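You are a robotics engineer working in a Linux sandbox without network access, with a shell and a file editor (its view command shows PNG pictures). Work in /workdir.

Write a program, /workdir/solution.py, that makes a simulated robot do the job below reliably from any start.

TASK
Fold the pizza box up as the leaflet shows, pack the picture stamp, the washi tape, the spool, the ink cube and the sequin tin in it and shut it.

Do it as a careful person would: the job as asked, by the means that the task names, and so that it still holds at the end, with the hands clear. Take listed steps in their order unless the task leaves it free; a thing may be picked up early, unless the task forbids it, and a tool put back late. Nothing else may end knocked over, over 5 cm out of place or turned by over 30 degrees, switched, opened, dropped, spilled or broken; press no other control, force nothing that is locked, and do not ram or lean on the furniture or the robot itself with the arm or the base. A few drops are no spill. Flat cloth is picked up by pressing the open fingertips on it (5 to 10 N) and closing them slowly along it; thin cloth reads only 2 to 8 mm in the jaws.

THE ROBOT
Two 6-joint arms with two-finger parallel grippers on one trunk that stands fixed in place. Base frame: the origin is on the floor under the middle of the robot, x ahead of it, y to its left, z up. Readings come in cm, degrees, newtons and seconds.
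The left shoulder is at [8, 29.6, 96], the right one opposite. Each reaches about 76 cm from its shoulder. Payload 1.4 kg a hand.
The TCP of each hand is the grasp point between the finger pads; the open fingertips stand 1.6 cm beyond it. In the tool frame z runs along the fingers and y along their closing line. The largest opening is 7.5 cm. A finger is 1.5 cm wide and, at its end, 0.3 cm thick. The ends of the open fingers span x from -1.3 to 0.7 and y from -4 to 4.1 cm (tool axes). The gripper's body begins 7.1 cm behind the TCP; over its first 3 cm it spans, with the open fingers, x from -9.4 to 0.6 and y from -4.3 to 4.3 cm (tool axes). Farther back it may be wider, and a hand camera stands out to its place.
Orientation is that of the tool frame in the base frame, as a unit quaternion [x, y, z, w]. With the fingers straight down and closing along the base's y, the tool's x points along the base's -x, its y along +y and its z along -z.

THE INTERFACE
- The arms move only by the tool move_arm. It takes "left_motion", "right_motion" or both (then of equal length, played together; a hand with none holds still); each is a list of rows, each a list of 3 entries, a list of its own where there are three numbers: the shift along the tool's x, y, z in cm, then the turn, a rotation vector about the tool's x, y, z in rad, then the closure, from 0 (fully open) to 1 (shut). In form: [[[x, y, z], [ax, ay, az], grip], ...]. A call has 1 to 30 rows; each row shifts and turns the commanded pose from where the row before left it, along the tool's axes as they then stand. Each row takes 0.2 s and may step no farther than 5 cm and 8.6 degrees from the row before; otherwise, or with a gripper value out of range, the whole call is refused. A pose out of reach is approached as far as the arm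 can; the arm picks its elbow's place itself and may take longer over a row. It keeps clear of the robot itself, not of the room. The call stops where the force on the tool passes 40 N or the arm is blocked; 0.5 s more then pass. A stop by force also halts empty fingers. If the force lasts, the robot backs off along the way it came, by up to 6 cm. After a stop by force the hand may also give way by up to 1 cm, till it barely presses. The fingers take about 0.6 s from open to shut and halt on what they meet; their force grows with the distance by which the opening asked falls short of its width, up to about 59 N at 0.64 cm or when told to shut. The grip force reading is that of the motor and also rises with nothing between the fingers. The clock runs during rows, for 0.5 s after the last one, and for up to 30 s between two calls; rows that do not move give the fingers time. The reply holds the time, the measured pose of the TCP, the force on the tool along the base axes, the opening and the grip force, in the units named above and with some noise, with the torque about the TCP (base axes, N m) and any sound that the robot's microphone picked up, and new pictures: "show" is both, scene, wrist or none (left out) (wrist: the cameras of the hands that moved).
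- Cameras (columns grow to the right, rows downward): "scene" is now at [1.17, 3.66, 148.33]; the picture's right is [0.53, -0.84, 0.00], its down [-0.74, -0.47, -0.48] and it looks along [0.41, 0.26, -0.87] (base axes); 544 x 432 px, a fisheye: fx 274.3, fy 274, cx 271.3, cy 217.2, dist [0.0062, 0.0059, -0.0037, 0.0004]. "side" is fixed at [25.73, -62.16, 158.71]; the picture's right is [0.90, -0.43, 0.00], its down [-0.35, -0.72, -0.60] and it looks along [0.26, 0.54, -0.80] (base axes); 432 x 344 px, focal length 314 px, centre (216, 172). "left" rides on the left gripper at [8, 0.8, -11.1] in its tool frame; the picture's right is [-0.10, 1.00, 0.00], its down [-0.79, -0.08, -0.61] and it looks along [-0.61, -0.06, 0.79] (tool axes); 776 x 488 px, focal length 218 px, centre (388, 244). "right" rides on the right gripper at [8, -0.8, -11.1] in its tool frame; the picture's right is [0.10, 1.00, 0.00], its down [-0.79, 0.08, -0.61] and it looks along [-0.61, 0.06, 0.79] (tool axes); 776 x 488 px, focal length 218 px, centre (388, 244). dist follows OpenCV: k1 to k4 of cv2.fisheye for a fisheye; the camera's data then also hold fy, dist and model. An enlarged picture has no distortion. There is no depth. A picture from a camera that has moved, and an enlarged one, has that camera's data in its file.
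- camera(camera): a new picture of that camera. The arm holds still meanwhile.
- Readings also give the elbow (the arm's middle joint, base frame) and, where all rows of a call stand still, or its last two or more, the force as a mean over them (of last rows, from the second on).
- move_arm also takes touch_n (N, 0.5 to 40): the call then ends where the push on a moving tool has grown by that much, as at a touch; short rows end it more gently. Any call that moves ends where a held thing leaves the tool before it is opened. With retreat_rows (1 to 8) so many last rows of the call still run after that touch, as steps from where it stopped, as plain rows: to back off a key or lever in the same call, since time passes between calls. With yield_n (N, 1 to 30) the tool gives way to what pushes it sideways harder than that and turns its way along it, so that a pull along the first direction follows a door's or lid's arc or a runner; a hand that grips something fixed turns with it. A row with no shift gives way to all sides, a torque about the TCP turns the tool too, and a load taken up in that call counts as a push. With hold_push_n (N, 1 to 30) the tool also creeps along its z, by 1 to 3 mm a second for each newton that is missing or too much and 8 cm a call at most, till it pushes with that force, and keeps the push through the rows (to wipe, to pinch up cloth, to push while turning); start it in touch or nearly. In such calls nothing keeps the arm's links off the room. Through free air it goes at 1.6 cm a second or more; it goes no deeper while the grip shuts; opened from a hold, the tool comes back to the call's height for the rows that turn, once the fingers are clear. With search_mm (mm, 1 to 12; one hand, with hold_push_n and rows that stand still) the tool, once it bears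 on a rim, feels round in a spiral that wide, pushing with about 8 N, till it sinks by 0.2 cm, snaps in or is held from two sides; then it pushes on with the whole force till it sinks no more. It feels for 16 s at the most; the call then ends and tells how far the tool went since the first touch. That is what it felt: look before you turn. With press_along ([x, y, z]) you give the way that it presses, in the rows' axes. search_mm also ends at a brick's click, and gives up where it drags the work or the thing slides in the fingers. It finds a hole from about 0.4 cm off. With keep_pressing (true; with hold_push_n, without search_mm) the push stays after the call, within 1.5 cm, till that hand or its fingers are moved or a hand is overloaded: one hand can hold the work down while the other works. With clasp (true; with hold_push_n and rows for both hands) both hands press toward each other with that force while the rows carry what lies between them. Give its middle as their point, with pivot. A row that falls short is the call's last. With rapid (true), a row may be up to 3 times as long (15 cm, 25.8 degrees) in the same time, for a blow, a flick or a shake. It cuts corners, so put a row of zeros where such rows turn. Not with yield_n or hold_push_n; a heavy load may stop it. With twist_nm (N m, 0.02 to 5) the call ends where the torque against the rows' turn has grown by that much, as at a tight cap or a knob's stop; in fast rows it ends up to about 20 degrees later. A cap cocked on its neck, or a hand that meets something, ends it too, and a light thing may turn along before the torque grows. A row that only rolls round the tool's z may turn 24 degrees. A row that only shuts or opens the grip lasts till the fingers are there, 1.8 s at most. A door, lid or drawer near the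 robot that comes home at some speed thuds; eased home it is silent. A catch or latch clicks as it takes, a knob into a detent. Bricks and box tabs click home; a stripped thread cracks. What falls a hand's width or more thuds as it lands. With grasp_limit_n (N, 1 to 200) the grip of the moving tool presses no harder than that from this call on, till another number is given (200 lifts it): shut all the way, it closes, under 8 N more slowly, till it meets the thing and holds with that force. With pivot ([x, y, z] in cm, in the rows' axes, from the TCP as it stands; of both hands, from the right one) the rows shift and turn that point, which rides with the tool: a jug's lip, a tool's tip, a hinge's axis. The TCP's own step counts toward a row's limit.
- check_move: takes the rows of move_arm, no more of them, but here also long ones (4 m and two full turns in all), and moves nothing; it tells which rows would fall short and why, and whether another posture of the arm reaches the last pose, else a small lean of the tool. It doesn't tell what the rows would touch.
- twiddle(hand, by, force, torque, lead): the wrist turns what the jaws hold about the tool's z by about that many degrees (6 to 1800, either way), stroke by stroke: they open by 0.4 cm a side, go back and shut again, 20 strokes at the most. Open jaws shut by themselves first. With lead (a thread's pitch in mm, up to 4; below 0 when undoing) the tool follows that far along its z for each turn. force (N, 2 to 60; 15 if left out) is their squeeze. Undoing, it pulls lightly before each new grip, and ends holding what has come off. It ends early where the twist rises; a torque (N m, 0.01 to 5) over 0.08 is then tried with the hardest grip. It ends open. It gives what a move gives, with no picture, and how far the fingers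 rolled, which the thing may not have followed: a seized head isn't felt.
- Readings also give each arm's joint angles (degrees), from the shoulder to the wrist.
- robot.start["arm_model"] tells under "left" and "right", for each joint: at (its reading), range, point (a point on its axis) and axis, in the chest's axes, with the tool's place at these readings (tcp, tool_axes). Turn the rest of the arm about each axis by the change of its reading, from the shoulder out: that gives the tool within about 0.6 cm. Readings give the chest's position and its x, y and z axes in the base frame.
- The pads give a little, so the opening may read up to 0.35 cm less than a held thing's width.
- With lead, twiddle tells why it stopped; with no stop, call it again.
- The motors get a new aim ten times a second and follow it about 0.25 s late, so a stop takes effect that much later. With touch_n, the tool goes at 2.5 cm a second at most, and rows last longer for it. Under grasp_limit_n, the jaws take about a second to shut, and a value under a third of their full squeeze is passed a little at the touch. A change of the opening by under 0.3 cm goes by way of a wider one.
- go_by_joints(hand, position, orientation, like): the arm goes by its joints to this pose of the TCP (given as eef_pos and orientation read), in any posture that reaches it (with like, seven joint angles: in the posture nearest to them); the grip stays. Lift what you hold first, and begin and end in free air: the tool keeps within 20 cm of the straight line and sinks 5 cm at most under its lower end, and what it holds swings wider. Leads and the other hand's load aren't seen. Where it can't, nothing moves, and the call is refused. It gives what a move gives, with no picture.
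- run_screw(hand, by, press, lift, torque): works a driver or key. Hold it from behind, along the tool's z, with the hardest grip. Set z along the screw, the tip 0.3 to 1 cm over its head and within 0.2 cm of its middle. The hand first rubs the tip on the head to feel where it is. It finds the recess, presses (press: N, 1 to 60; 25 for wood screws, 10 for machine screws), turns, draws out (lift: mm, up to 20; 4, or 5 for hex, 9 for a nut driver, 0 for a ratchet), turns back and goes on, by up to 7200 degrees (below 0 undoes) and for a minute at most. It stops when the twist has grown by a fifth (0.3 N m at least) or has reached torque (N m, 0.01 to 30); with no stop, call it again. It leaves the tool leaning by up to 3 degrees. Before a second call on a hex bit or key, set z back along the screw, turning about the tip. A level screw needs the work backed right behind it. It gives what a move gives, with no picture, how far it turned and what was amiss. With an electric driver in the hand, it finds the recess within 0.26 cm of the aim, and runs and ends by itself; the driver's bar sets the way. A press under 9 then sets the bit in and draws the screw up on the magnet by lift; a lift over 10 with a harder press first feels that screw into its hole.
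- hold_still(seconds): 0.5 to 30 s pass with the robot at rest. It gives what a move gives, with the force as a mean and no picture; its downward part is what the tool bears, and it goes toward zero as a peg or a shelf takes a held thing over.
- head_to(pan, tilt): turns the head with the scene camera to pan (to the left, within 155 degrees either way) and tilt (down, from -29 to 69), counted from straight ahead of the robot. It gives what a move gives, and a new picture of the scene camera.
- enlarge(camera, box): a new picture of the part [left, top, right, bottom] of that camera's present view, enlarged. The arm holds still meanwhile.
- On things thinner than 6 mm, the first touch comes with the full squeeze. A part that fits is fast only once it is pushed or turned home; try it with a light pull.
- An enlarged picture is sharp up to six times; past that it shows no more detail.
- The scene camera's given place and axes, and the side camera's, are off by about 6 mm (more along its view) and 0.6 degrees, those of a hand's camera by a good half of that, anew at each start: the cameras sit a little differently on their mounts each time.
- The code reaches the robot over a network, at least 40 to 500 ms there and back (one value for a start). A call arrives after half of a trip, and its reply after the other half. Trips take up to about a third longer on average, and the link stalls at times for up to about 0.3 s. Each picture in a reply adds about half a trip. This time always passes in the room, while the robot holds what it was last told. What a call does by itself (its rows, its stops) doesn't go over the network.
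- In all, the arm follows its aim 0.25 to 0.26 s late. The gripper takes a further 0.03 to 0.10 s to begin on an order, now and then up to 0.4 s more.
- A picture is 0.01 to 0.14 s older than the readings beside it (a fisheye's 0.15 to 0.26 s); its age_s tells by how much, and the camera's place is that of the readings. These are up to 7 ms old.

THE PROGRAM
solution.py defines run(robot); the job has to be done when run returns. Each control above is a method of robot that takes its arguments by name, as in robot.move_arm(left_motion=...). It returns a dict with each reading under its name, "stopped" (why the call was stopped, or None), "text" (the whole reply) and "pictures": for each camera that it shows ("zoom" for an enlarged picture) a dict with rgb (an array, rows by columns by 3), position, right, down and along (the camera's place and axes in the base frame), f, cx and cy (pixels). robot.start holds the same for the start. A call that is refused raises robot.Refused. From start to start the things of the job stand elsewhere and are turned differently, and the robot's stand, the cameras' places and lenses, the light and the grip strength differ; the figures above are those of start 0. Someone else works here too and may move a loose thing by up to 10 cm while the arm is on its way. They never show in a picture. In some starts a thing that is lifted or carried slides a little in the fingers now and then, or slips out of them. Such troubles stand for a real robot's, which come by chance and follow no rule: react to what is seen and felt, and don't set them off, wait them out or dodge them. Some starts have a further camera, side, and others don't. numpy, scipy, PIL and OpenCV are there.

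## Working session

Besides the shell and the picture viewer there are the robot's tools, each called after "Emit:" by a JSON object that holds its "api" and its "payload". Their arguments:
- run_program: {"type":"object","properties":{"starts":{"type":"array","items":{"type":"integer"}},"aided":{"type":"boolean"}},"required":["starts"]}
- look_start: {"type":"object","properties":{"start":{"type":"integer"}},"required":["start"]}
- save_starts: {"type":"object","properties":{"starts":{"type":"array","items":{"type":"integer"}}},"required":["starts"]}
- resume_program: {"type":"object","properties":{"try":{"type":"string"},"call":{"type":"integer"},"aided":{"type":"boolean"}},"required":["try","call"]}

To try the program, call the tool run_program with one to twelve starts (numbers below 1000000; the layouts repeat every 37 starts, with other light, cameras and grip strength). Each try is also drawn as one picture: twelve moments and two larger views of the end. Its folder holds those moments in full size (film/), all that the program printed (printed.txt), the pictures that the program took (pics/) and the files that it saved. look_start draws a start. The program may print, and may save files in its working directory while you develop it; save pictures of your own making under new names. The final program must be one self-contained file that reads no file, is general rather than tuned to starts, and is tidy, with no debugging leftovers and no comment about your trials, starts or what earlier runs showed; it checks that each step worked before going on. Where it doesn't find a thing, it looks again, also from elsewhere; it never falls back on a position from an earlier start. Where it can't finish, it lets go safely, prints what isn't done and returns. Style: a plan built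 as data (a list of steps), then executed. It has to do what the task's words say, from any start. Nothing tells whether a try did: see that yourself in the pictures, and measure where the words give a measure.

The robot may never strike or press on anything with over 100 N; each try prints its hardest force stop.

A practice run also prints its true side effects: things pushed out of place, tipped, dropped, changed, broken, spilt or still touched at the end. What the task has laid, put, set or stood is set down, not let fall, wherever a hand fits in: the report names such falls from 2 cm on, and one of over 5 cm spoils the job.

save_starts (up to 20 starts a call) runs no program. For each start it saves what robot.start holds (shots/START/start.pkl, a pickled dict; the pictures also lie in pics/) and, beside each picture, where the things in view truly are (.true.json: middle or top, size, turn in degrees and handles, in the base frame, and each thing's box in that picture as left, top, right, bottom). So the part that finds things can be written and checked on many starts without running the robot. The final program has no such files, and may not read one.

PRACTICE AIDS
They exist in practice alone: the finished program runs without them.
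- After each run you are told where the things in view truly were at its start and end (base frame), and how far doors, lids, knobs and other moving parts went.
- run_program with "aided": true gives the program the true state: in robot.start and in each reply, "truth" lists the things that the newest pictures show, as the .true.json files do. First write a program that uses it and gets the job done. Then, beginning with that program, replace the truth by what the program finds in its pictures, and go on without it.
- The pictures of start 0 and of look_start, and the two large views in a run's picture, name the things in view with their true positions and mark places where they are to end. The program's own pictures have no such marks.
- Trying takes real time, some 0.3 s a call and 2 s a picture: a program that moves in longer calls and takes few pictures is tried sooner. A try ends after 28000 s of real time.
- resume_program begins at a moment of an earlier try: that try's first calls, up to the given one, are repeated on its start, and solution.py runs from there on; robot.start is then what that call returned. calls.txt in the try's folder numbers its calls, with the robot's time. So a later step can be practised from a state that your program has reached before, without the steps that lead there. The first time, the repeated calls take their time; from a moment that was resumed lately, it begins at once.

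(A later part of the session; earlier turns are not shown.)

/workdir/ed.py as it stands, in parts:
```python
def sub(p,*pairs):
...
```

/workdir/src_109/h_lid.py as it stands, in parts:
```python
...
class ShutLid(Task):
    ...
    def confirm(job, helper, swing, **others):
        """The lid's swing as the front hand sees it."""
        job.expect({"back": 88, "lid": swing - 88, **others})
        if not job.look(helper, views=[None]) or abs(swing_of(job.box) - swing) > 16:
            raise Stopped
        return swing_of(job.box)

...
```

```bash
cd /workdir; cat > p.py <<'E'
from ed import sub
sub('lid','''        self.confirm(job, helper, 172, flap=95)
        if job.box["flap"] < 80:
''','''        if self.confirm(job, helper, 172, flap=95) < 169 or job.box["flap"] < 80:
''')
E
python3 p.py; wc src/*.py; cat src/a_geom.py src/w_main.py src/e_reach.py
```

```text
    86    299   2229 src/a_geom.py
   130    757   5675 src/b_model.py
   187   1387  11448 src/c_fit.py
   298   1941  15729 src/d_arm.py
   307   2284  16863 src/e_reach.py
   516   2897  23733 src/f_fold.py
   130   1060   7220 src/g_find.py
   216   1235  10329 src/g_pack.py
   244   1372  11457 src/h_lid.py
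   312   1681  15072 src/w_main.py
    23    283   2717 src/x_dbg.py
  2449  15196 122472 total
import re
from collections import namedtuple
from contextlib import suppress
from itertools import product

import cv2
import numpy as np
from scipy.spatial import KDTree
from scipy.spatial.transform import Rotation

# Geometry. Lengths are in cm, angles in degrees.

X, Y, Z = np.eye(3)
DOWN = np.diag([-1.0, 1.0, -1.0])
TABLE = 74.0
CARD = 0.28
BOARD = np.array([15.0, 27.0])
BOARD_TOP = TABLE + 0.8


def vec(*numbers):
    return np.array(numbers, float)


def sin(angle):
    return np.sin(np.radians(angle))


def cos(angle):
    return np.cos(np.radians(angle))


def wrap(angle):
    return (angle + 180) % 360 - 180


def heading(v):
    return float(np.degrees(np.arctan2(v[1], v[0])))


def toward(angle):
    return vec(cos(angle), sin(angle), 0)


def unit(v):
    return v / (np.linalg.norm(v, axis=-1, keepdims=True) + 1e-12)


def spin(turn):
    """Rotation matrix of a rotation vector given in degrees."""
    return cv2.Rodrigues(np.radians(np.asarray(turn, float)))[0]


def unspin(matrix):
    return np.degrees(Rotation.from_matrix(matrix).as_rotvec())


def project(pic, points):
    d = np.asarray(points, float) - pic["position"]
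    x, y, z = d @ pic["right"], d @ pic["down"], d @ pic["along"]
    if pic.get("model") == "fisheye":
        r = np.hypot(x, y) + 1e-9
        t = np.arctan2(r, z)
        s = t * (1 + sum(k * t ** (2 * i + 2) for i, k in enumerate(pic["dist"]))) / r
        return np.stack([pic["cx"] + pic["f"] * x * s, pic["cy"] + pic["fy"] * y * s], -1)
    z = np.maximum(z, 1e-3)
    return np.stack([pic["cx"] + pic["f"] * x / z, pic["cy"] + pic["f"] * y / z], -1)


def ray(pic, u, v):
    return unit(pic["along"] + (pic["right"] * (u - pic["cx"]) + pic["down"] * (v - pic["cy"])) / pic["f"])


def sample(image, uv):
    uv = np.clip(uv, -1e4, 1e4).astype(np.float32)
    return cv2.remap(image, uv[..., 0], uv[..., 1], cv2.INTER_LINEAR)


def shifted(pic, about, error):
    """The picture with its camera shifted by error[:3] and turned about a point by error[3:]."""
    turn = spin(error[3:])
    out = dict(pic, position=about + error[:3] + turn @ (pic["position"] - about))
    out.update({axis: turn @ pic[axis] for axis in ("right", "down", "along")})
    return out


# The job.

FINGERTIPS = [300, 165, 476, 275]
PARKED = {name: (vec(32, 42 * s, 97), hand_turn(20 * s, 20, 20 * s), WIDEST) for name, s in (("left", 1), ("right", -1))}


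class Job:
    """What is known of the table, the box and the goods, and the work on them."""

    def __init__(self, robot):
        self.robot, self.body = robot, Body(robot)
        self.box = self.room = self.resting = self.taken = None
        self.drift, self.doubt = (2, 2, 4), (0.7, 0.7, 0.6, 3, 3, 2)
        self.spans, self.formerly = {}, []
        self.parked = set()
        self.goods, self.packed = {}, {}

    def overview(self, pan=0):
        self.let_go()
        return self.robot.head_to(pan=pan, tilt=62)["pictures"]["scene"]

    def close_up(self, point):
        scene = self.overview()
        u, v = np.clip(project(scene, point), 85, np.array(scene["rgb"].shape[1::-1]) - 85).astype(int).tolist()
        return self.robot.enlarge(camera="scene", box=[u - 80, v - 80, u + 80, v + 80])["pictures"]["zoom"]

    def picture(self, arm):
        pic = arm.view(self.robot.camera(camera=arm.name)["pictures"][arm.name])
        return shifted(pic, arm.tip, arm.error_at(*arm.pose()))

    def in_box(self, point):
        return abs(self.box.local(point)[:2]).max() < 8

    def ground(self, point):
        return TABLE + CARD if self.in_box(point) else BOARD_TOP if self.room.off_board(point) < 0.3 else TABLE

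    def survey(self):
        """Finds the blank and the table's edges from above, and then lets each hand find its own errors."""
        found = next(filter(None, (find_layout(self.overview(pan)) for pan in (0, -20, 20))), None)
        if not found:
            raise Trouble("the flat box or the goods board is not to be seen")
        self.box, self.room = found
        rough, sightings = place_of(self.box), []
        for arm in sorted(self.body.arms, key=lambda arm: np.linalg.norm(arm.pivots[0] - self.box.point(0, 4))):
            self.park(self.other(arm))
            pics = []
            for aside in (20, 0, -20, 45, -45):
                self.go(arm, arm.pointing(self.box.point(0, 4), aside))
                pics.append(self.robot.enlarge(camera=arm.name, box=FINGERTIPS)["pictures"]["zoom"])
                arm.mount = find_mount(arm, pics) if len(pics) > 2 else None
                if arm.mount is not None:
                    break
            else:
                raise Trouble(f"the {arm.name} camera does not show the fingertips")
            for pose in (None, *self.room.viewpoints(arm, self.box, 8)):
                if pose:
                    self.go(arm, pose)
                self.drift = (0.7, 0.7, 1.5) if pose else (2, 2, 4)
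                if self.look(arm, views=[None]) if pose else self.look(arm):
                    sightings.append((arm, arm.pose(), arm.error_at(*arm.pose()), place_of(self.box)))
                    self.box = placed(self.box, calibrate(self.body.arms, sightings, rough))
        self.doubt = (0.2, 0.2, 0.2, 0.7, 0.7, 0.35)

    def expect(self, changes, shift=1.0, swivel=2.5):
        """Notes what a move should have done. The next look seeks each crease between its old and its new angle."""
        for name, angle in changes.items():
            low, high = self.spans.get(name, (self.box[name] - 20, self.box[name] + 25))
            self.spans[name] = (min(low, angle - 20), max(high, angle + 25))
        if any(PANELS[name][0] in changes for name in changes):
            self.formerly.append({name: self.box[name] for name in changes})
        self.box = self.box.but(changes)
        self.drift = np.maximum(self.drift, (shift, shift, swivel))

    def glance(self, arm):
        """Fits the box to a new picture of a hand's camera: the box, the hand's error and how well they match."""
        pic = arm.view(self.robot.camera(camera=arm.name)["pictures"][arm.name])
        loose = {**dict(zip(("x", "y", "yaw"), self.drift)), **{name: 15 if name in self.spans else 1.5 for name in CREASES}}
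        error = arm.error_at(*arm.pose()) - 0.4 * arm.error
        fit = Fit(Sight(pic, self.box, self.room), self.box, arm.tip, error, self.doubt, loose)
        found = fit.solve(self.spans, self.formerly)
        if found[2].get("all", 0) < 0.65:
            fit.roam(5, 15)
            moved = fit.solve(self.spans, self.formerly)
            if moved[2].get("all", 0) > found[2].get("all", 0) + 0.05:
                return moved
        return found

    def look(self, arm, views=(None, 0, 45, -45)):
        """Measures the box with a hand's camera; from farther off and from other sides if it does not show well."""
        back = None
        for aside in views:
            if aside is not None:
                back = back or (*arm.true(*arm.command[:2]), arm.command[2])
                self.park(self.other(arm))
                doubted = np.mean([MIDDLES[NAMES.index(name)] for name in self.spans or ["floor"]], 0)
                self.go(arm, (*arm.pointing(self.box.point(*0.7 * doubted[:2]), aside)[:2], back[2]))
            box, error, match = self.glance(arm)
            if match.get("all", 0) > 0.55:
                break
            if len(views) == 1:
                return False
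        else:
            raise Trouble("the box does not look as it should")
        self.box, arm.error = box, arm.error + error - arm.error_at(*arm.pose())
        self.drift, self.formerly = (0.2, 0.2, 0.4), []
        self.spans = {name: span for name, span in self.spans.items() if match.get(name, 0) < 0.5}
        if back:
            self.go(arm, back)
        return True

    def in_room(self, pose):
        """Where a pose given for a box at the origin lies now."""
        spins, tips = spread(place_of(self.box)[None], pose[0][None])
        return tips[0, 0], spins[0] @ pose[1], pose[2]

    def other(self, arm):
        return self.body.arms[arm is self.body.left]

    def go(self, arm, pose):
        """Brings an arm to a pose, over everything that stands on the table."""
        self.unsteady(arm)
        self.parked.discard(arm)
        height = max(TABLE + 7, self.box.carry(MARK_AT, MARK_PANEL)[:, 2].max() + 2 if self.box else 0)
        tip, turn = arm.pose()
        if np.linalg.norm((pose[0] - tip)[:2]) < 4 and np.linalg.norm(unspin(turn.T @ pose[1])) < 8:
            height = pose[0][2]
        for pace in (4.4, 2, 1.2, 1.2):
            if self.body.travel(arm, pose, height, pace):
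                return
            self.body.wait(3)
            arm.halted(arm.command[2])
        raise Blocked(f"the {arm.name} arm could not get to its place")

    def park(self, arm):
        if arm not in self.parked:
            self.go(arm, PARKED[arm.name])
            self.parked.add(arm)

    def steady(self, arm, rest):
        """Has an arm press the box to the table, or keep out of the way if there is no rest for it."""
        if rest is None:
            self.park(arm)
        elif not self.resting or self.resting[:2] != (arm, rest.key):
            worker = self.other(arm)
            if hand_gap([self.in_room(pose) for pose in rest.poses], (worker.tip, worker.turn, 0)) < 8:
                self.park(worker)
            self.go(arm, self.in_room(rest.poses[0]))
            self.look(arm)
            tip, turn, width = self.in_room(rest.poses[1])
            if rest.key[0] == "press":
                self.body.move(arm, (tip + 0.7 * Z, turn, width), (tip + 0.15 * Z, turn, width),
                               *(arm.pressing((tip, turn, width), -force * Z) for force in (5, 10)), pace=1.5)
                self.body.hold_down(arm, 12)
            else:
                self.body.move(arm, self.in_room(rest.poses[0]), (tip, turn, width), *[(tip, turn, 0)] * 4, pace=1.5,
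                               grasp_limit_n=200)
            self.resting = (arm, rest.key, (tip, turn, width))

    def unsteady(self, arm, height=4.3):
        """Takes an arm off the box, if it steadies it."""
        if self.resting and self.resting[0] is arm:
            _, key, (tip, turn, width) = self.resting
            self.resting = None
            if key[0] == "press":
                self.body.move(arm, (tip + 0.7 * Z, turn, width), pace=1)
            else:
                self.body.move(arm, *[(tip, turn, width)] * 3, (tip + height * Z, turn, width), pace=1)

    def let_go(self):
        """Parks both arms. One that is blocked tries again after the other."""
        for arm in self.body.arms * 2:
            with suppress(Blocked, self.robot.Refused):
                self.park(arm)

    def shift_box(self, arm, way, goal):
        self.park(self.other(arm))
        self.go(arm, self.in_room(way.poses[0]))
        self.look(arm)
        move, start = self.body.move, place_of(self.box)
        over, on = map(self.in_room, way.poses)
        if way.key[0] == "press":
            step = (goal - start) * (1, 1, 0)
            goal = start + step
            pushed = [arm.pressing((on[0] + share * (step + 1.6 * unit(step)), *on[1:]), -Z * 11)
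                      for share in (0, 0, 0.25, 0.5, 0.75, 1, 1)]
            move(arm, over, (on[0] + 0.5 * Z, *on[1:]))
            move(arm, *pushed, (on[0] + step + 0.5 * Z, *on[1:]), pace=1.0)
            self.box = placed(self.box, goal)
        else:
            move(arm, over, on, (*on[:2], 0), grasp_limit_n=200)
            path = []
            for share in np.linspace(0, 1, 7):
                self.box = placed(self.box, start + share * wrap(goal - start))
                path.append((*self.in_room(way.poses[1])[:2], 0))
            move(arm, *path, pace=1.5, swing=5)
            move(arm, *[self.in_room(way.poses[1])] * 2)
        move(arm, self.in_room(way.poses[0]))
        self.expect({}, 1.5, 4)

    def ready(self, tasks, later):
        """One of the tasks with an arm, a way and a rest for it.

        The box is moved first if none can be reached, or if it has crept too near the table's edge.
        Where no place suits, the arms may go a little nearer to their limits.
        """
        arms, room = self.body.arms, self.room
        for moves_left in range(5, -1, -1):
            origin, here = placed(self.box, (0, 0, 0)), place_of(self.box)
            wanted, needed = [task.ways(origin) for task in tasks], tasks[0].next_ways(origin)
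            choices = ((task, room.choose(arms, ways, here, self.resting)) for task, ways in zip(tasks, wanted))
            choice = next(((task, *choice) for task, choice in choices if choice), None)
            if choice and room.footing(here[None])[0] > 4.5 and (not needed or room.choose(arms, needed, here)):
                return choice
            coming = [task.ways(origin) for task in later]
            found = moves_left and (room.better_place(arms, self.box, wanted, needed, coming)
                                    or needed and not choice and room.better_place(arms, self.box, wanted, None, coming))
            if found:
                self.shift_box(*found)
            elif choice:
                return choice
            elif room.slack > 6:
                break
            room.slack += 4 * (not found or moves_left == 2)
        raise Trouble(f"the {tasks[0].name} cannot be reached")

    def work(self, tasks, later):
        """Does the tasks of one step in whichever order suits. A way that turns out to be blocked is given up."""
        tasks, blocks = [task for task in tasks if not task.done(self)], 0
        while tasks:
            try:
                task, arm, way, rest = self.ready(tasks, later)
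                others = [other for other in tasks if other is not task]
                self.finish(task, arm, way, rest, others or later)
                tasks, self.room.barred, self.room.slack = others, set(), 0
            except Blocked:
                blocks += 1
                if blocks > 10:
                    raise
                self.room.barred.add(self.taken)
                self.let_go()
                self.expect({})

    def take(self, task, arm, way, rest):
        self.taken = arm, way.key, rest and rest.key
        task.approach(self, arm, way, rest)

    def poise(self, task, later):
        """Has the hands ready for an attempt, and chooses again if the box turns out to stand elsewhere."""
        for _ in range(3):
            _, arm, way, rest = self.ready([task], later)
            before = self.box.point(0, 0)
            if (arm, way.key, rest and rest.key) != self.taken or self.far_from(arm, way) or rest and not self.resting:
< truncated lines 351-457 >
...place, and the points as they lie for a box at each place."""
    turns = Rotation.from_rotvec(np.radians(places[:, 2:]) * Z).as_matrix()
    return turns, points @ turns.transpose(0, 2, 1) + (places * (1, 1, 0))[:, None]


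def carried(places, poses):
    """The tips and turns of the poses for a box at each place."""
    spins, tips = spread(places, np.array([pose[0] for pose in poses]))
    return tips, spins[:, None] @ np.array([pose[1] for pose in poses])


def forearm_gap(places, poses_by_arm):
    """For each place of the box, the least gap between either forearm and the other arm."""
    balls = []
    for arm, poses in poses_by_arm.items():
        tips, turns = carried(places, poses)
        hand = tips[..., None, :] + HAND_BALLS[:3, :3] @ turns.swapaxes(-1, -2)
        balls.append(np.concatenate([arm.forearm(tips, turns), hand], -2))
    radii = np.r_[5, 5, 5, HAND_BALLS[:3, 3]]
    gaps = np.linalg.norm(balls[0][..., None, :] - balls[1][..., None, :, :], axis=-1) - radii[:, None] - radii
    gaps[..., 3:, 3:] = np.inf
    return np.nan_to_num(gaps.min((1, 2, 3)))


class Room:
    """The free strip of the table, from its near edge to what stands behind, and the goods board in it."""

    def __init__(self, near, far, board):
        self.near, self.far, self.board = near, far, board
        self.goods_height, self.barred, self.slack = 4, set(), 0

    def off_board(self, points):
        x, y, yaw = self.board
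        return (abs(((points - (x, y, 0)) @ spin(Z * yaw))[..., :2]) - BOARD / 2).max(-1)

    def bare(self, points):
        """Whether nothing but the table and the box can show at these points."""
        return (points[..., 0] > self.near + 2) & (self.off_board(points) > 2)

    def footing(self, places):
        """How far the box's weight lies from the table's edge at each place, whether the lid is open or shut."""
        return places[:, 0] - 6 * sin(places[:, 2]).clip(0) - self.near

    def box_room(self, box, places):
        """The least clearance of the box at each place, from the table's edge too."""
        corners = np.vstack([np.c_[PANELS[name][3], np.zeros(len(PANELS[name][3]))] @ turn.T + shift
                             for name, (turn, shift) in box.frames().items()])
        _, points = spread(places, np.vstack([corners, box.carry(MARK_AT, MARK_PANEL)[::8]]))
        x, y, height = np.moveaxis(points - TABLE * Z, -1, 0)
        from_goods = np.maximum(self.off_board(points) + 1.3 * (height > 2.5), height - self.goods_height)
        return np.min([self.footing(places) - 5, self.far - x.max(1), x.min(1) - 15, 68 - abs(y).max(1), from_goods.min(1)], 0)

    def board_gap(self, box, places):
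        """How near the corners of the board come to the box at each place."""
        marks, (x, y, yaw) = box.carry(MARK_AT, MARK_PANEL), self.board
        corners = (x, y, 0) + np.array([(*signs * BOARD, 0) for signs in product((-0.5, 0.5), repeat=2)]) @ spin(-Z * yaw)
        from_box = (corners - places[:, None]) @ spread(places, corners)[0]
        return KDTree(marks[marks[:, 2] < TABLE + 2.5, :2]).query(from_box[..., :2])[0].min(1)

    def reach(self, arm, poses, places):
        """For each place of the box, the margin in degrees with which the arm can take all the poses.

        A fingertip on the card needs the table under it; one beside the card only has to miss the table's edge.
        """
        tips, turns, widths = (np.array(column) for column in zip(*poses))
        at, turned = carried(places, poses)
        margin = arm.solve(at, turned)[1].min(1)
        good = margin > -self.slack
        if good.any():
            hands = HAND_CORNERS * np.where(HAND_CORNERS[:, 2:] == 0, widths[:, None, None] + 0.5, 1)
            corners = (tips[:, None] + hands @ turns.transpose(0, 2, 1)).reshape(-1, 3)
            height = corners[:, 2] - TABLE
            points = spread(places[good], corners)[1]
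            from_goods = np.maximum(self.off_board(points), height - self.goods_height)
            room = np.minimum(self.far + 0.3 * height - points[..., 0], from_goods)
            from_edge = points[..., 0] - self.near
            on_table = np.select([height < 0.1, height < 1], [abs(from_edge + 0.4) - 1.4, from_edge - 1.8], np.inf)
            margin[good] = np.min([margin[good], 8 * room.min(1), 8 * on_table.min(1)], 0)
        return margin + self.slack

    def viewpoints(self, arm, box, count):
        """Poses over the blank that differ so as to tell most about the offsets of an arm's joints."""
        poses, origin, here = [], placed(box, (0, 0, 0)), place_of(box)[None]
        for x, y, aside, (lean, lean_aside), distance in product(
                (-10, 0, 10), (-11, 4, 20), (-60, 0, 60), ((0, 0), (22, 0), (42, 0), (30, 60), (30, -60)), (8, 15)):
            bearing = arm.bearing(box.point(x, y)) - box["yaw"]
            turn = hand_turn(bearing + aside, lean, bearing + lean_aside)
            pose = origin.point(x, y, 2) - distance * turn[:, 2], turn, WIDEST
            tip, turned = (part[0, 0] for part in carried(here, [pose]))
            if self.reach(arm, [pose], here)[0] > 4 and arm.solve(tip, turned)[0][2] > 40:
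                poses.append((tip, turned, WIDEST))
        gains = np.array([rows @ rows.T for rows in (arm.leverage(*pose[:2]) / SCATTER for pose in poses)])
        chosen = []
        for _ in range(min(count, len(poses))):
            chosen.append(np.linalg.det(np.eye(6) + gains[chosen].sum(0) + gains).argmax())
        return [poses[number] for number in chosen]

    def options(self, arms, ways, places, to_beat=0.0):
        """Yields each arm, way and rest of the other hand, with its margin at each place, less a share of its cost."""
        known = {}
        for (arm, other), way in product((arms, arms[::-1]), ways):
            if arm.name not in way.arms:
                continue
            margin = self.reach(arm, way.poses, places) - way.cost / 3
            if way.rests is None and (arm, way.key, None) not in self.barred:
                yield margin, arm, way, None
            for rest in way.rests if way.rests and (margin > 0).any() else ():
                if (other, rest.key) not in known:
                    known[other, rest.key] = self.reach(other, rest.poses, places) - rest.cost / 3
                between = heading(way.poses[0][0] - rest.poses[0][0]) + places[:, 2]
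                uncrossed = (95 - abs(wrap(between - heading(arm.pivots[0] - other.pivots[0])))) / 3
                both = np.min([margin, known[other, rest.key], uncrossed], 0)
                good = both > np.maximum(0, to_beat)
                if good.any() and (arm, way.key, rest.key) not in self.barred:
                    gap = forearm_gap(places[good], {arm: way.poses, other: rest.poses[1:2]})
                    both[good] = np.minimum(both[good], 3 * (gap - 2.5))
                    yield both, arm, way, rest

    def best_reach(self, arms, ways, places):
        best = np.full(len(places), -60.0)
        for margin, *_ in self.options(arms, ways, places, best):
            np.maximum(best, margin, out=best)
        return best

    def choose(self, arms, ways, place, resting=None):
        """The arm, way and rest that suit best where the box stands; None if none will do."""
        def effort(arm, way):
            if resting and resting[:2] == (arm, way.key):
                return -3
            spins, tips = spread(place[None], way.poses[0][0][None])
            journey = abs(arm.solve(tips[0, 0], spins[0] @ way.poses[0][1])[0] - arm.joints).sum()
            return 0.7 * way.cost + np.nan_to_num(journey) ** 0.5 / 2

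        scored = [(min(margin[0], 9) - effort(arm, way) - (effort(arms[arm is arms[0]], rest) if rest else 0),
                   arm, way, rest) for margin, arm, way, rest in self.options(arms, ways, place[None]) if margin[0] > 0]
        return max(scored, key=lambda option: option[0])[1:] if scored else None

    def drawing(self, arm, box, poses):
        """The best straight row of places, from where the box stands, at which the arm takes one pose after the other."""
        moves = np.array(list(product(range(-20, 21, 2), range(-24, 25, 2), range(-48, 49, 6))), float)
        rows = place_of(box) + np.linspace(0, 1, len(poses))[:, None, None] * moves
        origin = placed(box, (0, 0, 0))
        margin = np.min([(self.reach(arm, [pose], places), 3 * self.box_room(origin, places),
                          7 * (self.board_gap(origin, places) - 1)) for pose, places in zip(poses[2:], rows[2:])], (0, 1))
        return rows[:, np.argmax(np.minimum(margin, 8) - 0.1 * np.linalg.norm(moves * (1, 1, 0.4), axis=1))]

    def better_place(self, arms, box, wanted, needed, later):
        """A place that suits one of the wanted lists of ways, and many others; with the arm and hold to get there."""
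        here, origin = place_of(box), placed(box, (0, 0, 0))
        moves = np.array(list(product(range(-22, 23, 2), range(-36, 37, 3), range(-110, 111, 10))), float)
        moves = moves[self.box_room(origin, here + moves) > 0]
        if len(moves) < 200:
            moves = np.vstack([moves + between for between in product((0, 1), (0, 1.5), (0, 5))])
        moves = moves[self.box_room(origin, here + moves) > 1.5]
        if needed:
            moves = moves[self.best_reach(arms, needed, here + moves) > 4]
        margins = np.array([self.best_reach(arms, ways, here + moves) for ways in wanted])
        suited = margins.max(0) > np.clip(margins.max(initial=0) - 2, 0.5, 3)
        moves, margins = moves[suited], margins[:, suited]
        if not len(moves):
            return None
        worth = margins.max(0).clip(0, 12) + margins.clip(0, 9).sum(0)
        worth += 0.6 * self.footing(here + moves).clip(0, 11) - 0.15 * np.hypot(*moves[:, :2].T) - 0.08 * abs(moves[:, 2])
        served = margins.min(0) > 3
        for ways in later:
            worth += served * 0.6 * self.best_reach(arms, ways, here + moves).clip(0, 9)
        shares = np.linspace(0, 1, 5)
        least = min(0.5, self.box_room(origin, here[None])[0] - 0.5)
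        free = np.all([self.box_room(origin, here + share * moves) > least for share in np.linspace(0, 1, 9)], 0)
        moves, worth = moves[free], worth[free]
        if not len(moves):
            return None
        worth += 8 * np.min([self.board_gap(origin, here + share * moves) for share in np.linspace(0.1, 1, 15)], 0).clip(0, 2.2)
        order = np.union1d(np.argsort(-worth)[:400], np.flatnonzero(moves[:, 2] == 0))
        moves, worth = moves[order], worth[order]
        options = []
        for way, arm in product(holds(origin) if len(moves) else [], arms):
            if self.reach(arm, way.poses, here[None])[0] > 2:
                margin = np.min([self.reach(arm, way.poses, here + share * moves) for share in shares], 0)
                able = (margin > 2) & ((way.key[0] != "press") | (moves[:, 2] == 0))
                total = np.where(able, worth + 0.3 * margin.clip(0, 10) - 0.3 * way.cost, -np.inf)
                if able.any():
                    options.append((total.max(), arm, way, here + moves[total.argmax()]))
        return max(options, key=lambda option: option[0])[1:] if options else None


class Pinch:
    """Poses of a hand whose jaws close across a crease that lies on the table.

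    Places are given outward from the crease and up from the card; a roll lifts the outer finger.
    """

    def __init__(self, box, name, station, flip, pitch, roll):
        _, at, out, _ = PANELS[name]
        self.roll = roll
        self.out = box.way(*out)
        self.along = np.cross(Z, self.out)
        self.crease = box.point(at[0], at[1], CARD + 0.6 * abs(sin(pitch))) + self.along * station
        self.upright = hand_turn(heading(self.out) + 90 * flip) @ spin(-Y * pitch)

    def inner(self, x, z, roll=0.0, width=WIDEST):
        """The pose with the inner fingertip at this place."""
        turn = spin(-self.along * roll)
        tip = self.crease + self.out * x + Z * (z + 0.3 * max(0, sin(roll))) + turn @ self.out * width / 2
        return tip, turn @ self.upright, width

    def outer(self, x, z, roll=0.0, width=WIDEST):
        return self.inner(x - width * cos(roll), z - width * sin(roll), roll, width)

    def middle(self, x, z, roll=0.0, width=WIDEST):
        return self.inner(x - width / 2 * cos(roll), z - width / 2 * sin(roll), roll, width)

    def place(self, point):
        return (point - self.crease) @ self.out, point[2] - TABLE - CARD


def pinch_ways(box, name, stations, poses, but, pitches=(0, 15, 28), rolls=(0,)):
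    """The ways to work across a crease; poses(pinch) are those that count, and the panels in but may be touched."""
    edges, ways = raised_edges(box, *but), []
    for key in product(stations, (1, -1), pitches, rolls):
        taken = poses(Pinch(box, name, *key))
        cost = 0.5 * abs(key[0]) + 0.1 * (key[2] + abs(key[3]))
        ways.append(Way(key, taken, cost + max(clashes(edges, pose) for pose in taken)))
    return ways


def presses(box, spots, width=5.0, leans=(0, 22, 36), changes=()):
    """The ways to press a flat panel to the table, clear of the panels through all changes. Poses: over it, on it."""
    edges, ways = np.vstack([raised_edges(box.but(change)) for change in ({}, *changes)]), []
    for (x, y), yaw, lean in product(spots, range(0, 360, 30), leans):
        poses = [(box.point(x, y, z + 0.6 * sin(lean)), hand_turn(yaw, lean, yaw), width) for z in (7, CARD)]
        if not clashes(edges, poses[1], 0.7):
            ways.append(Way(("press", x, y, yaw, lean), poses, 0.1 * lean + 0.2 * abs(x)))
    return ways


def clamps(box, pitches):
    """The ways to hold the box by an upright wall. Poses: over it, on it."""
    ways = []
    for name in ("right side", "left side", "front"):
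        angle, middle = box[name], 0.33 * (name == "front")
        if 70 < angle < 100 and (name != "front" or box["top"] + box["inner"] > 150):
            def poses(pinch):
                return [pinch.middle(r * cos(angle) - middle, r * sin(angle), angle - 90, 3.4) for r in (7.5, 3.2)]
            ways += [way._replace(key=(name, *way.key))
                     for way in pinch_ways(box, name, (-3, 0, 3), poses, (name, "top", "inner"), pitches)]
    return ways


def steadied(ways, rests, until=None):
    """The ways, each with those rests of the other hand that keep clear of its poses, up to the given one."""
    return [way._replace(rests=[rest for rest in rests if hand_gap(way.poses[:until], rest.poses[1]) > 1])
            for way in ways]


def holds(box):
    """The ways to move the box: to press on a flat panel and slide it, or to carry it by a wall."""
    slides = presses(box, ((0, 0), (0, 22), (5, 0), (-5, 0)), 2.0, (0, 25)) if box["top"] < 45 else []
    return [way._replace(cost=way.cost + 6) for way in slides] + clamps(box, (0, 25))
```

```bash
cd /workdir; sed -n 255,312p src/w_main.py; sh mk.sh; timeout 200 python3 sim.py 8 2>&1 | tail -2 | cut -c1-200; cat src/[a-w]_*.py > solution.py; python3 -m pyflakes solution.py 2>&1 | head; grep -n "#" solution.py | cut -c1-170; grep -n "print\|open(\|pickle\|truth" solution.py; cp solution.py sol_110.py; rm -rf src_110; cp -r src src_110
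```

```text
                break
        return arm, way

    def finish(self, task, arm, way, rest, later):
        """Attempts a task until it is seen to be done."""
        self.take(task, arm, way, rest)
        for _ in range(task.attempts):
            if task.done(self):
                return
            arm, way = self.poise(task, later)
            stops = self.body.stops
            task.attempt(self, arm, way.key)
            if self.body.stops > stops:
                self.unsteady(self.other(arm))
            task.check(self, arm, way)
        if not task.done(self):
            raise Trouble(f"the {task.name} did not come right in {task.attempts} attempts")

    def far_from(self, arm, way):
        return np.linalg.norm(self.in_room(way.poses[0])[0] - arm.tip) > 4


def make_plan():
    """The steps in the leaflet's order: what each is called, and its tasks."""
    packing = [Pack(good) for good in GOODS]
    return [
        ("stand the sides up", [Fold(f"{hand} side", 5.13, 62, 140) for hand in ("right", "left")]),
        ("crease the sides", [PressSide(f"{hand} side") for hand in ("right", "left")]),
        ("turn the ears in", [TurnEar(f"{hand} {end} ear", *angles)
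                              for end, *angles in (("back", 85, 163), ("front", 82, 157)) for hand in ("right", "left")]),
        ("raise the front wall", [RaiseFront()]),
        ("roll the inner wall into its slots", [RollIn()]),
        ("stand the wings up", [FoldWing(hand) for hand in ("right", "left")]),
        ("stand the flap up", [Fold("flap", 4.18, 51, 83, (-3, 0, 3), 3)]),
        ("pack the goods", packing),
        ("set right any that have shifted", packing),
        ("raise the back wall", [LiftLid()]),
        ("shut the lid", [ShutLid()]),
        ("press the tabs home", [PressRidge()]),
    ]


def run(robot):
    job, plan = Job(robot), make_plan()
    finished = 0
    try:
        job.survey()
        for task in dict.fromkeys(task for _, tasks in plan for task in tasks):
            task.prepare(job)
        for title, tasks in plan:
            job.work(tasks, next((later for _, later in plan[finished:] if later is not tasks), []))
            finished += 1
            print("done:", title)
    except (Trouble, robot.Refused) as trouble:
        print(f"stopped, as {trouble}; not done:", ", ".join(title for title, _ in plan[finished:]))
    job.let_go()
    if len(job.parked) < 2:
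        print("not done: an arm could not be drawn back")
09:31:55
done: press the tabs home
8 cpu 46 clock 1460 bad 0 
python3.13: No module named pyflakes
11:# Geometry. Lengths are in cm, angles in degrees.
87:# The box. In its own frame the origin is under the middle of the floor and y points to the lid.
217:# Fitting the box's edges to pictures.
219:# Where the table and the sides stop the creases.
404:# The arms. A pose is that of the point midway between the fingertips.
411:STIFFNESS = vec(250, 280, 300, 20, 17, 12)  # N m per radian
412:SCATTER = vec(0.15, 0.15, 0.15, 0.4, 0.4, 0.4)  # of the hand's error about what the offsets of its joints explain
702:# What can be reached, and where the box has to stand for it.
710:# One way to do a task: its settings, its poses for a box at the origin, the ways in which the other hand may
711:# steady the box meanwhile (None if it need not), and the arms that may take it.
1009:# The tasks of folding.
1011:PAUSE = 5  # rows in a second
1057:    TIGHT = (0.24, 0.32, 0.4, 0.28, 0.36)  # one after the other while the edge slips off
1525:# Finding things on the table.
1597:# A thing to pack: its size, the turn after which it looks the same (0 if round), its place in the box, the least
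1598:# likeness to know it by, and its marks: a colour, a depth below the top, a shape, and a weight for or against it.
1655:# Packing.
1871:# The lid.
2115:# The job.
2421:            print("done:", title)
2423:        print(f"stopped, as {trouble}; not done:", ", ".join(title for title, _ in plan[finished:]))
2426:        print("not done: an arm could not be drawn back")
```

Emit:
{"api": "run_program", "payload": {"starts": [324,325,326,327,328,329,330,331,332,333,334,335]}}

```text
start 324: the program ran to its end; ended at 1525 s after 745 calls; force stops 1, the hardest at 40 N; side effects: none; picture: runs/110_start324/film.png
truly, at the start (base frame, cm): pizza box middle [32.5, -17.8, 74.1], turned -167.0 degrees; picture stamp middle [42.7, 16.6, 75.9], turned -173.0 degrees; pizza box inside top [32.6, -17.9, 74.3], turned -167.0 degrees; washi tape middle [43.1, 7.4, 75.7], turned -179.0 degrees; spool middle [35.6, 11.8, 76.3], turned -179.0 degrees; ink cube middle [35.2, 21.4, 75.8], turned 172.0 degrees; sequin tin middle [42.5, 25.8, 75.9], turned -179.0 degrees; goods board middle [39.3, 16.5, 74.4], turned -179.0 degrees; pizza box wall top middle [29.5, -4.0, 74.1], turned to -0.0 degrees (shut 90.0, open 0.0); pizza box front wall middle [30.1, -6.8, 74.1], turned to -0.0 degrees (shut 90.0, open 0.0); pizza box inner wall middle [28.8, -1.2, 74.1], turned to -0.0 degrees (shut 90.0, open 0.0); pizza box right front ear middle [19.6, -9.1, 74.1], turned to -0.0 degrees (shut 90.0, open 0.0); pizza box left front ear middle [40.5, -4.4, 74.1], turned to -0.0 degrees (shut 90.0, open 0.0); pizza box right side middle [22.1, -20.1, 74.1], turned to 0.0 degrees (shut 90.0, open 0.0); pizza box left side middle [43.0, -15.4, 74.1],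 turned to -0.0 degrees (shut 90.0, open 0.0); pizza box back wall middle [35.0, -28.7, 74.1], turned to -0.0 degrees (shut 90.0, open 0.0)
truly, at the end (base frame, cm): pizza box middle [37.3, -13.1, 74.1], turned -173.0 degrees; picture stamp middle [34.6, -17.2, 75.4], turned 98.0 degrees; pizza box inside top [37.3, -13.3, 74.3], turned -173.0 degrees; washi tape middle [41.1, -18.5, 75.2], turned -127.0 degrees; spool middle [40.0, -13.6, 75.8], turned -142.0 degrees; ink cube middle [39.9, -9.2, 75.3], turned -83.0 degrees; sequin tin middle [34.1, -11.2, 75.4], turned 98.0 degrees; pizza box right back ear middle [33.0, -22.1, 76.7], turned to 89.5 degrees (shut 90.0, open 0.0); pizza box back wall middle [38.3, -21.8, 76.7], turned to 87.6 degrees (shut 90.0, open 0.0); pizza box left back ear middle [43.6, -20.8, 76.7], turned to 89.5 degrees (shut 90.0, open 0.0); pizza box lid middle [37.3, -13.8, 79.1], turned to 93.5 degrees (shut 90.0, open 0.0); pizza box right lid wing middle [29.7, -14.5, 77.1], turned to 90.9 degrees (shut 90.0, open 0.0); goods board middle [39.3, 16.5, 74.4], turned -179.0 degrees; pizza box right side middle [29.1, -14.2, 76.7], turned to 89.4 degrees (shut 90.0, open 0.0); pizza box left lid wing middle [44.9, -12.6, 77.1], turned to 90.2 degrees (shut 90.0, open 0.0); pizza box left side middle [45.4, -12.1, 76.7], turned to 89.6 degrees (shut 90.0, open 0.0)
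truly, parts that move: pizza box wall top turns from 90 (shut) to 0 (open) degrees: -0 at the start, -0.1 to 97.1 on the way, 86.6 at the end; pizza box front wall turns from 90 (shut) to 0 (open) degrees: -0 at the start, -4.8 to 90.5 on the way, 89.5 at the end; pizza box inner wall turns from 90 (shut) to 0 (open) degrees: -0 at the start, -0.1 to 110 on the way, 93.9 at the end; pizza box right front ear turns from 90 (shut) to 0 (open) degrees: -0 at the start, -28.4 to 156.1 on the way, 89.6 at the end; pizza box left front ear turns from 90 (shut) to 0 (open) degrees: -0 at the start, -37.2 to 154 on the way, 89.6 at the end; pizza box right side turns from 90 (shut) to 0 (open) degrees: 0 at the start, -0.2 to 148.5 on the way, 89.4 at the end; pizza box left side turns from 90 (shut) to 0 (open) degrees: -0 at the start, -0 to 150.8 on the way, 89.6 at the end; pizza box back wall turns from 90 (shut) to 0 (open) degrees: -0 at the start, -1.4 to 90.6 on the way, 87.6 at the end
done: stand the sides up
done: crease the sides
done: turn the ears in
done: raise the front wall
done: roll the inner wall into its slots
done: stand the wings up
done: stand the flap up
done: pack the goods
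done: set right any that have shifted
done: raise the back wall
done: shut the lid
done: press the tabs home

start 325: the program ran to its end; ended at 1580 s after 770 calls; force stops 1, the hardest at 40 N; side effects: none; picture: runs/110_start325/film.png
truly, at the start (base frame, cm): pizza box middle [43.7, -7.5, 74.1], turned 173.0 degrees; picture stamp middle [50.9, 18.0, 75.9], turned 86.0 degrees; pizza box inside top [43.7, -7.6, 74.3], turned 173.0 degrees; washi tape middle [41.8, 19.4, 75.7], turned 80.0 degrees; spool middle [47.6, 25.9, 76.3], turned 80.0 degrees; ink cube middle [57.1, 24.4, 75.8], turned 71.0 degrees; sequin tin middle [59.9, 16.4, 75.9], turned 80.0 degrees; pizza box right side middle [33.1, -6.2, 74.1], turned to -0.0 degrees (shut 90.0, open 0.0); pizza box right front ear middle [34.5, 5.0, 74.1], turned to -0.0 degrees (shut 90.0, open 0.0); pizza box right back ear middle [31.7, -17.2, 74.1], turned to 0.0 degrees (shut 90.0, open 0.0); pizza box front wall middle [45.1, 3.7, 74.1], turned to -0.0 degrees (shut 90.0, open 0.0); pizza box back wall middle [42.4, -18.6, 74.1], turned to -0.0 degrees (shut 90.0, open 0.0); pizza box wall top middle [45.5, 6.5, 74.1], turned to -0.0 degrees (shut 90.0, open 0.0); pizza box right lid wing middle [31.4, -28.4, 74.1], turned to 0.0 degrees (shut 90.0, open 0.0); pizza box inner wall middle [45.8, 9.4, 74.1], turned to -0.0 degrees (shut 90.0, open 0.0); pizza box left side middle [54.4, -8.8, 74.1], turned to -0.0 degrees (shut 90.0, open 0.0)
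truly, at the end (base frame, cm): pizza box middle [40.1, -14.5, 74.1], turned -174.0 degrees; picture stamp middle [37.2, -18.8, 75.4], turned 95.0 degrees; pizza box inside top [40.1, -14.7, 74.3], turned -174.0 degrees; washi tape middle [43.5, -18.5, 75.2], turned -65.0 degrees; spool middle [42.8, -13.7, 75.8], turned -5.0 degrees; ink cube middle [42.8, -9.9, 75.3], turned 5.0 degrees; sequin tin middle [36.7, -12.1, 75.4], turned 41.0 degrees; pizza box right back ear middle [35.7, -23.4, 76.7], turned to 89.8 degrees (shut 90.0, open 0.0); pizza box back wall middle [41.0, -23.2, 76.7], turned to 87.7 degrees (shut 90.0, open 0.0); pizza box left back ear middle [46.2, -22.3, 76.7], turned to 89.6 degrees (shut 90.0, open 0.0); pizza box right lid wing middle [32.4, -15.8, 77.0], turned to 89.3 degrees (shut 90.0, open 0.0); pizza box lid middle [40.1, -15.2, 79.0], turned to 94.1 degrees (shut 90.0, open 0.0); pizza box right side middle [31.9, -15.4, 76.7], turned to 89.6 degrees (shut 90.0, open 0.0); goods board middle [51.5, 21.3, 74.4], turned 80.0 degrees; pizza box left lid wing middle [47.5, -14.2, 77.0], turned to 98.0 degrees (shut 90.0, open 0.0); pizza box left side middle [48.2, -13.7, 76.7], turned to 89.6 degrees (shut 90.0, open 0.0)
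truly, parts that move: pizza box right side turns from 90 (shut) to 0 (open) degrees: -0 at the start, -0 to 148.8 on the way, 89.6 at the end; pizza box right front ear turns from 90 (shut) to 0 (open) degrees: -0 at the start, -29.7 to 156.2 on the way, 89.6 at the end; pizza box right back ear turns from 90 (shut) to 0 (open) degrees: 0 at the start, -30.2 to 162.1 on the way, 89.8 at the end; pizza box front wall turns from 90 (shut) to 0 (open) degrees: -0 at the start, -3.2 to 90.5 on the way, 89.5 at the end; pizza box back wall turns from 90 (shut) to 0 (open) degrees: -0 at the start, -2 to 90.6 on the way, 87.7 at the end; pizza box wall top turns from 90 (shut) to 0 (open) degrees: -0 at the start, -0.1 to 96.9 on the way, 88.3 at the end; pizza box right lid wing turns from 90 (shut) to 0 (open) degrees: 0 at the start, -0.2 to 160.7 on the way, 89.3 at the end; pizza box inner wall turns from 90 (shut) to 0 (open) degrees: -0 at the start, -0.1 to 102.7 on the way, 92.2 at the end
done: stand the sides up
done: crease the sides
done: turn the ears in
done: raise the front wall
done: roll the inner wall into its slots
done: stand the wings up
done: stand the flap up
done: pack the goods
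done: set right any that have shifted
done: raise the back wall
done: shut the lid
done: press the tabs home

start 326: the program ran to its end; ended at 1756 s after 804 calls; force stops 0; side effects: none; picture: runs/110_start326/film.png
truly, at the start (base frame, cm): pizza box middle [46.7, -8.8, 74.1], turned -175.0 degrees; picture stamp middle [44.9, 22.8, 75.9], turned 81.0 degrees; pizza box inside top [46.7, -9.0, 74.3], turned -175.0 degrees; washi tape middle [36.0, 24.9, 75.7], turned 75.0 degrees; spool middle [42.3, 30.9, 76.3], turned 75.0 degrees; ink cube middle [51.6, 28.7, 75.8], turned 66.0 degrees; sequin tin middle [53.8, 20.5, 75.9], turned 75.0 degrees; pizza box right front ear middle [35.1, 1.5, 74.1], turned to -0.0 degrees (shut 90.0, open 0.0); pizza box right side middle [36.0, -9.7, 74.1], turned to -0.0 degrees (shut 90.0, open 0.0); pizza box front wall middle [45.7, 2.4, 74.1], turned to -0.0 degrees (shut 90.0, open 0.0); pizza box wall top middle [45.5, 5.3, 74.1], turned to -0.0 degrees (shut 90.0, open 0.0); goods board middle [45.8, 26.0, 74.4], turned 75.0 degrees; pizza box inner wall middle [45.2, 8.1, 74.1], turned to -0.0 degrees (shut 90.0, open 0.0); pizza box right back ear middle [37.0, -20.8, 74.1], turned to 0.0 degrees (shut 90.0, open 0.0); pizza box back wall middle [47.7, -20.0, 74.1], turned to -0.0 degrees (shut 90.0, open 0.0); pizza box left front ear middle [56.4, 3.3, 74.1], turned to -0.0 degrees (shut 90.0, open 0.0)
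truly, at the end (base frame, cm): pizza box middle [43.6, -0.2, 74.1], turned -178.0 degrees; picture stamp middle [40.7, -4.5, 75.4], turned 92.0 degrees; pizza box inside top [43.6, -0.4, 74.3], turned -178.0 degrees; washi tape middle [46.8, -5.8, 75.2], turned 60.0 degrees; spool middle [46.3, -1.1, 75.8], turned -14.0 degrees; ink cube middle [46.4, 3.6, 75.3], turned 2.0 degrees; sequin tin middle [40.6, 2.0, 75.4], turned 1.0 degrees; goods board middle [45.8, 26.0, 74.4], turned 75.0 degrees; pizza box right back ear middle [38.6, -8.7, 76.7], turned to 89.5 degrees (shut 90.0, open 0.0); pizza box back wall middle [43.9, -9.0, 76.7], turned to 87.6 degrees (shut 90.0, open 0.0); blue napkin middle [64.4, -55.8, 76.4], its own corners [[69.9, -50.1, 77.9], [63.5, -51.1, 75.3], [59.2, -66.0, 77.3], [72.2, -58.5, 75.4]], 25% lying open; pizza box left back ear middle [49.2, -8.3, 76.7], turned to 89.5 degrees (shut 90.0, open 0.0); pizza box wall top middle [43.3, 8.1, 79.3], turned to 90.5 degrees (shut 90.0, open 0.0); pizza box right front ear middle [38.0, 7.9, 76.7], turned to 89.6 degrees (shut 90.0, open 0.0); pizza box front wall middle [43.3, 8.5, 76.7], turned to 89.5 degrees (shut 90.0, open 0.0); pizza box inner wall middle [43.3, 7.8, 76.7], turned to 90.0 degrees (shut 90.0, open 0.0)
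truly, parts that move: pizza box right front ear turns from 90 (shut) to 0 (open) degrees: -0 at the start, -27.8 to 156 on the way, 89.6 at the end; pizza box right side turns from 90 (shut) to 0 (open) degrees: -0 at the start, -0.2 to 148.3 on the way, 89.2 at the end; pizza box front wall turns from 90 (shut) to 0 (open) degrees: -0 at the start, -4.7 to 90.5 on the way, 89.5 at the end; pizza box wall top turns from 90 (shut) to 0 (open) degrees: -0 at the start, -0.2 to 96.9 on the way, 90.5 at the end; pizza box inner wall turns from 90 (shut) to 0 (open) degrees: -0 at the start, -0.5 to 107.5 on the way, 90 at the end; pizza box right back ear turns from 90 (shut) to 0 (open) degrees: 0 at the start, -27.9 to 161.9 on the way, 89.5 at the end; pizza box back wall turns from 90 (shut) to 0 (open) degrees: -0 at the start, -1.1 to 90.5 on the way, 87.6 at the end; pizza box left front ear turns from 90 (shut) to 0 (open) degrees: -0 at the start, -44.1 to 156.7 on the way, 89.6 at the end
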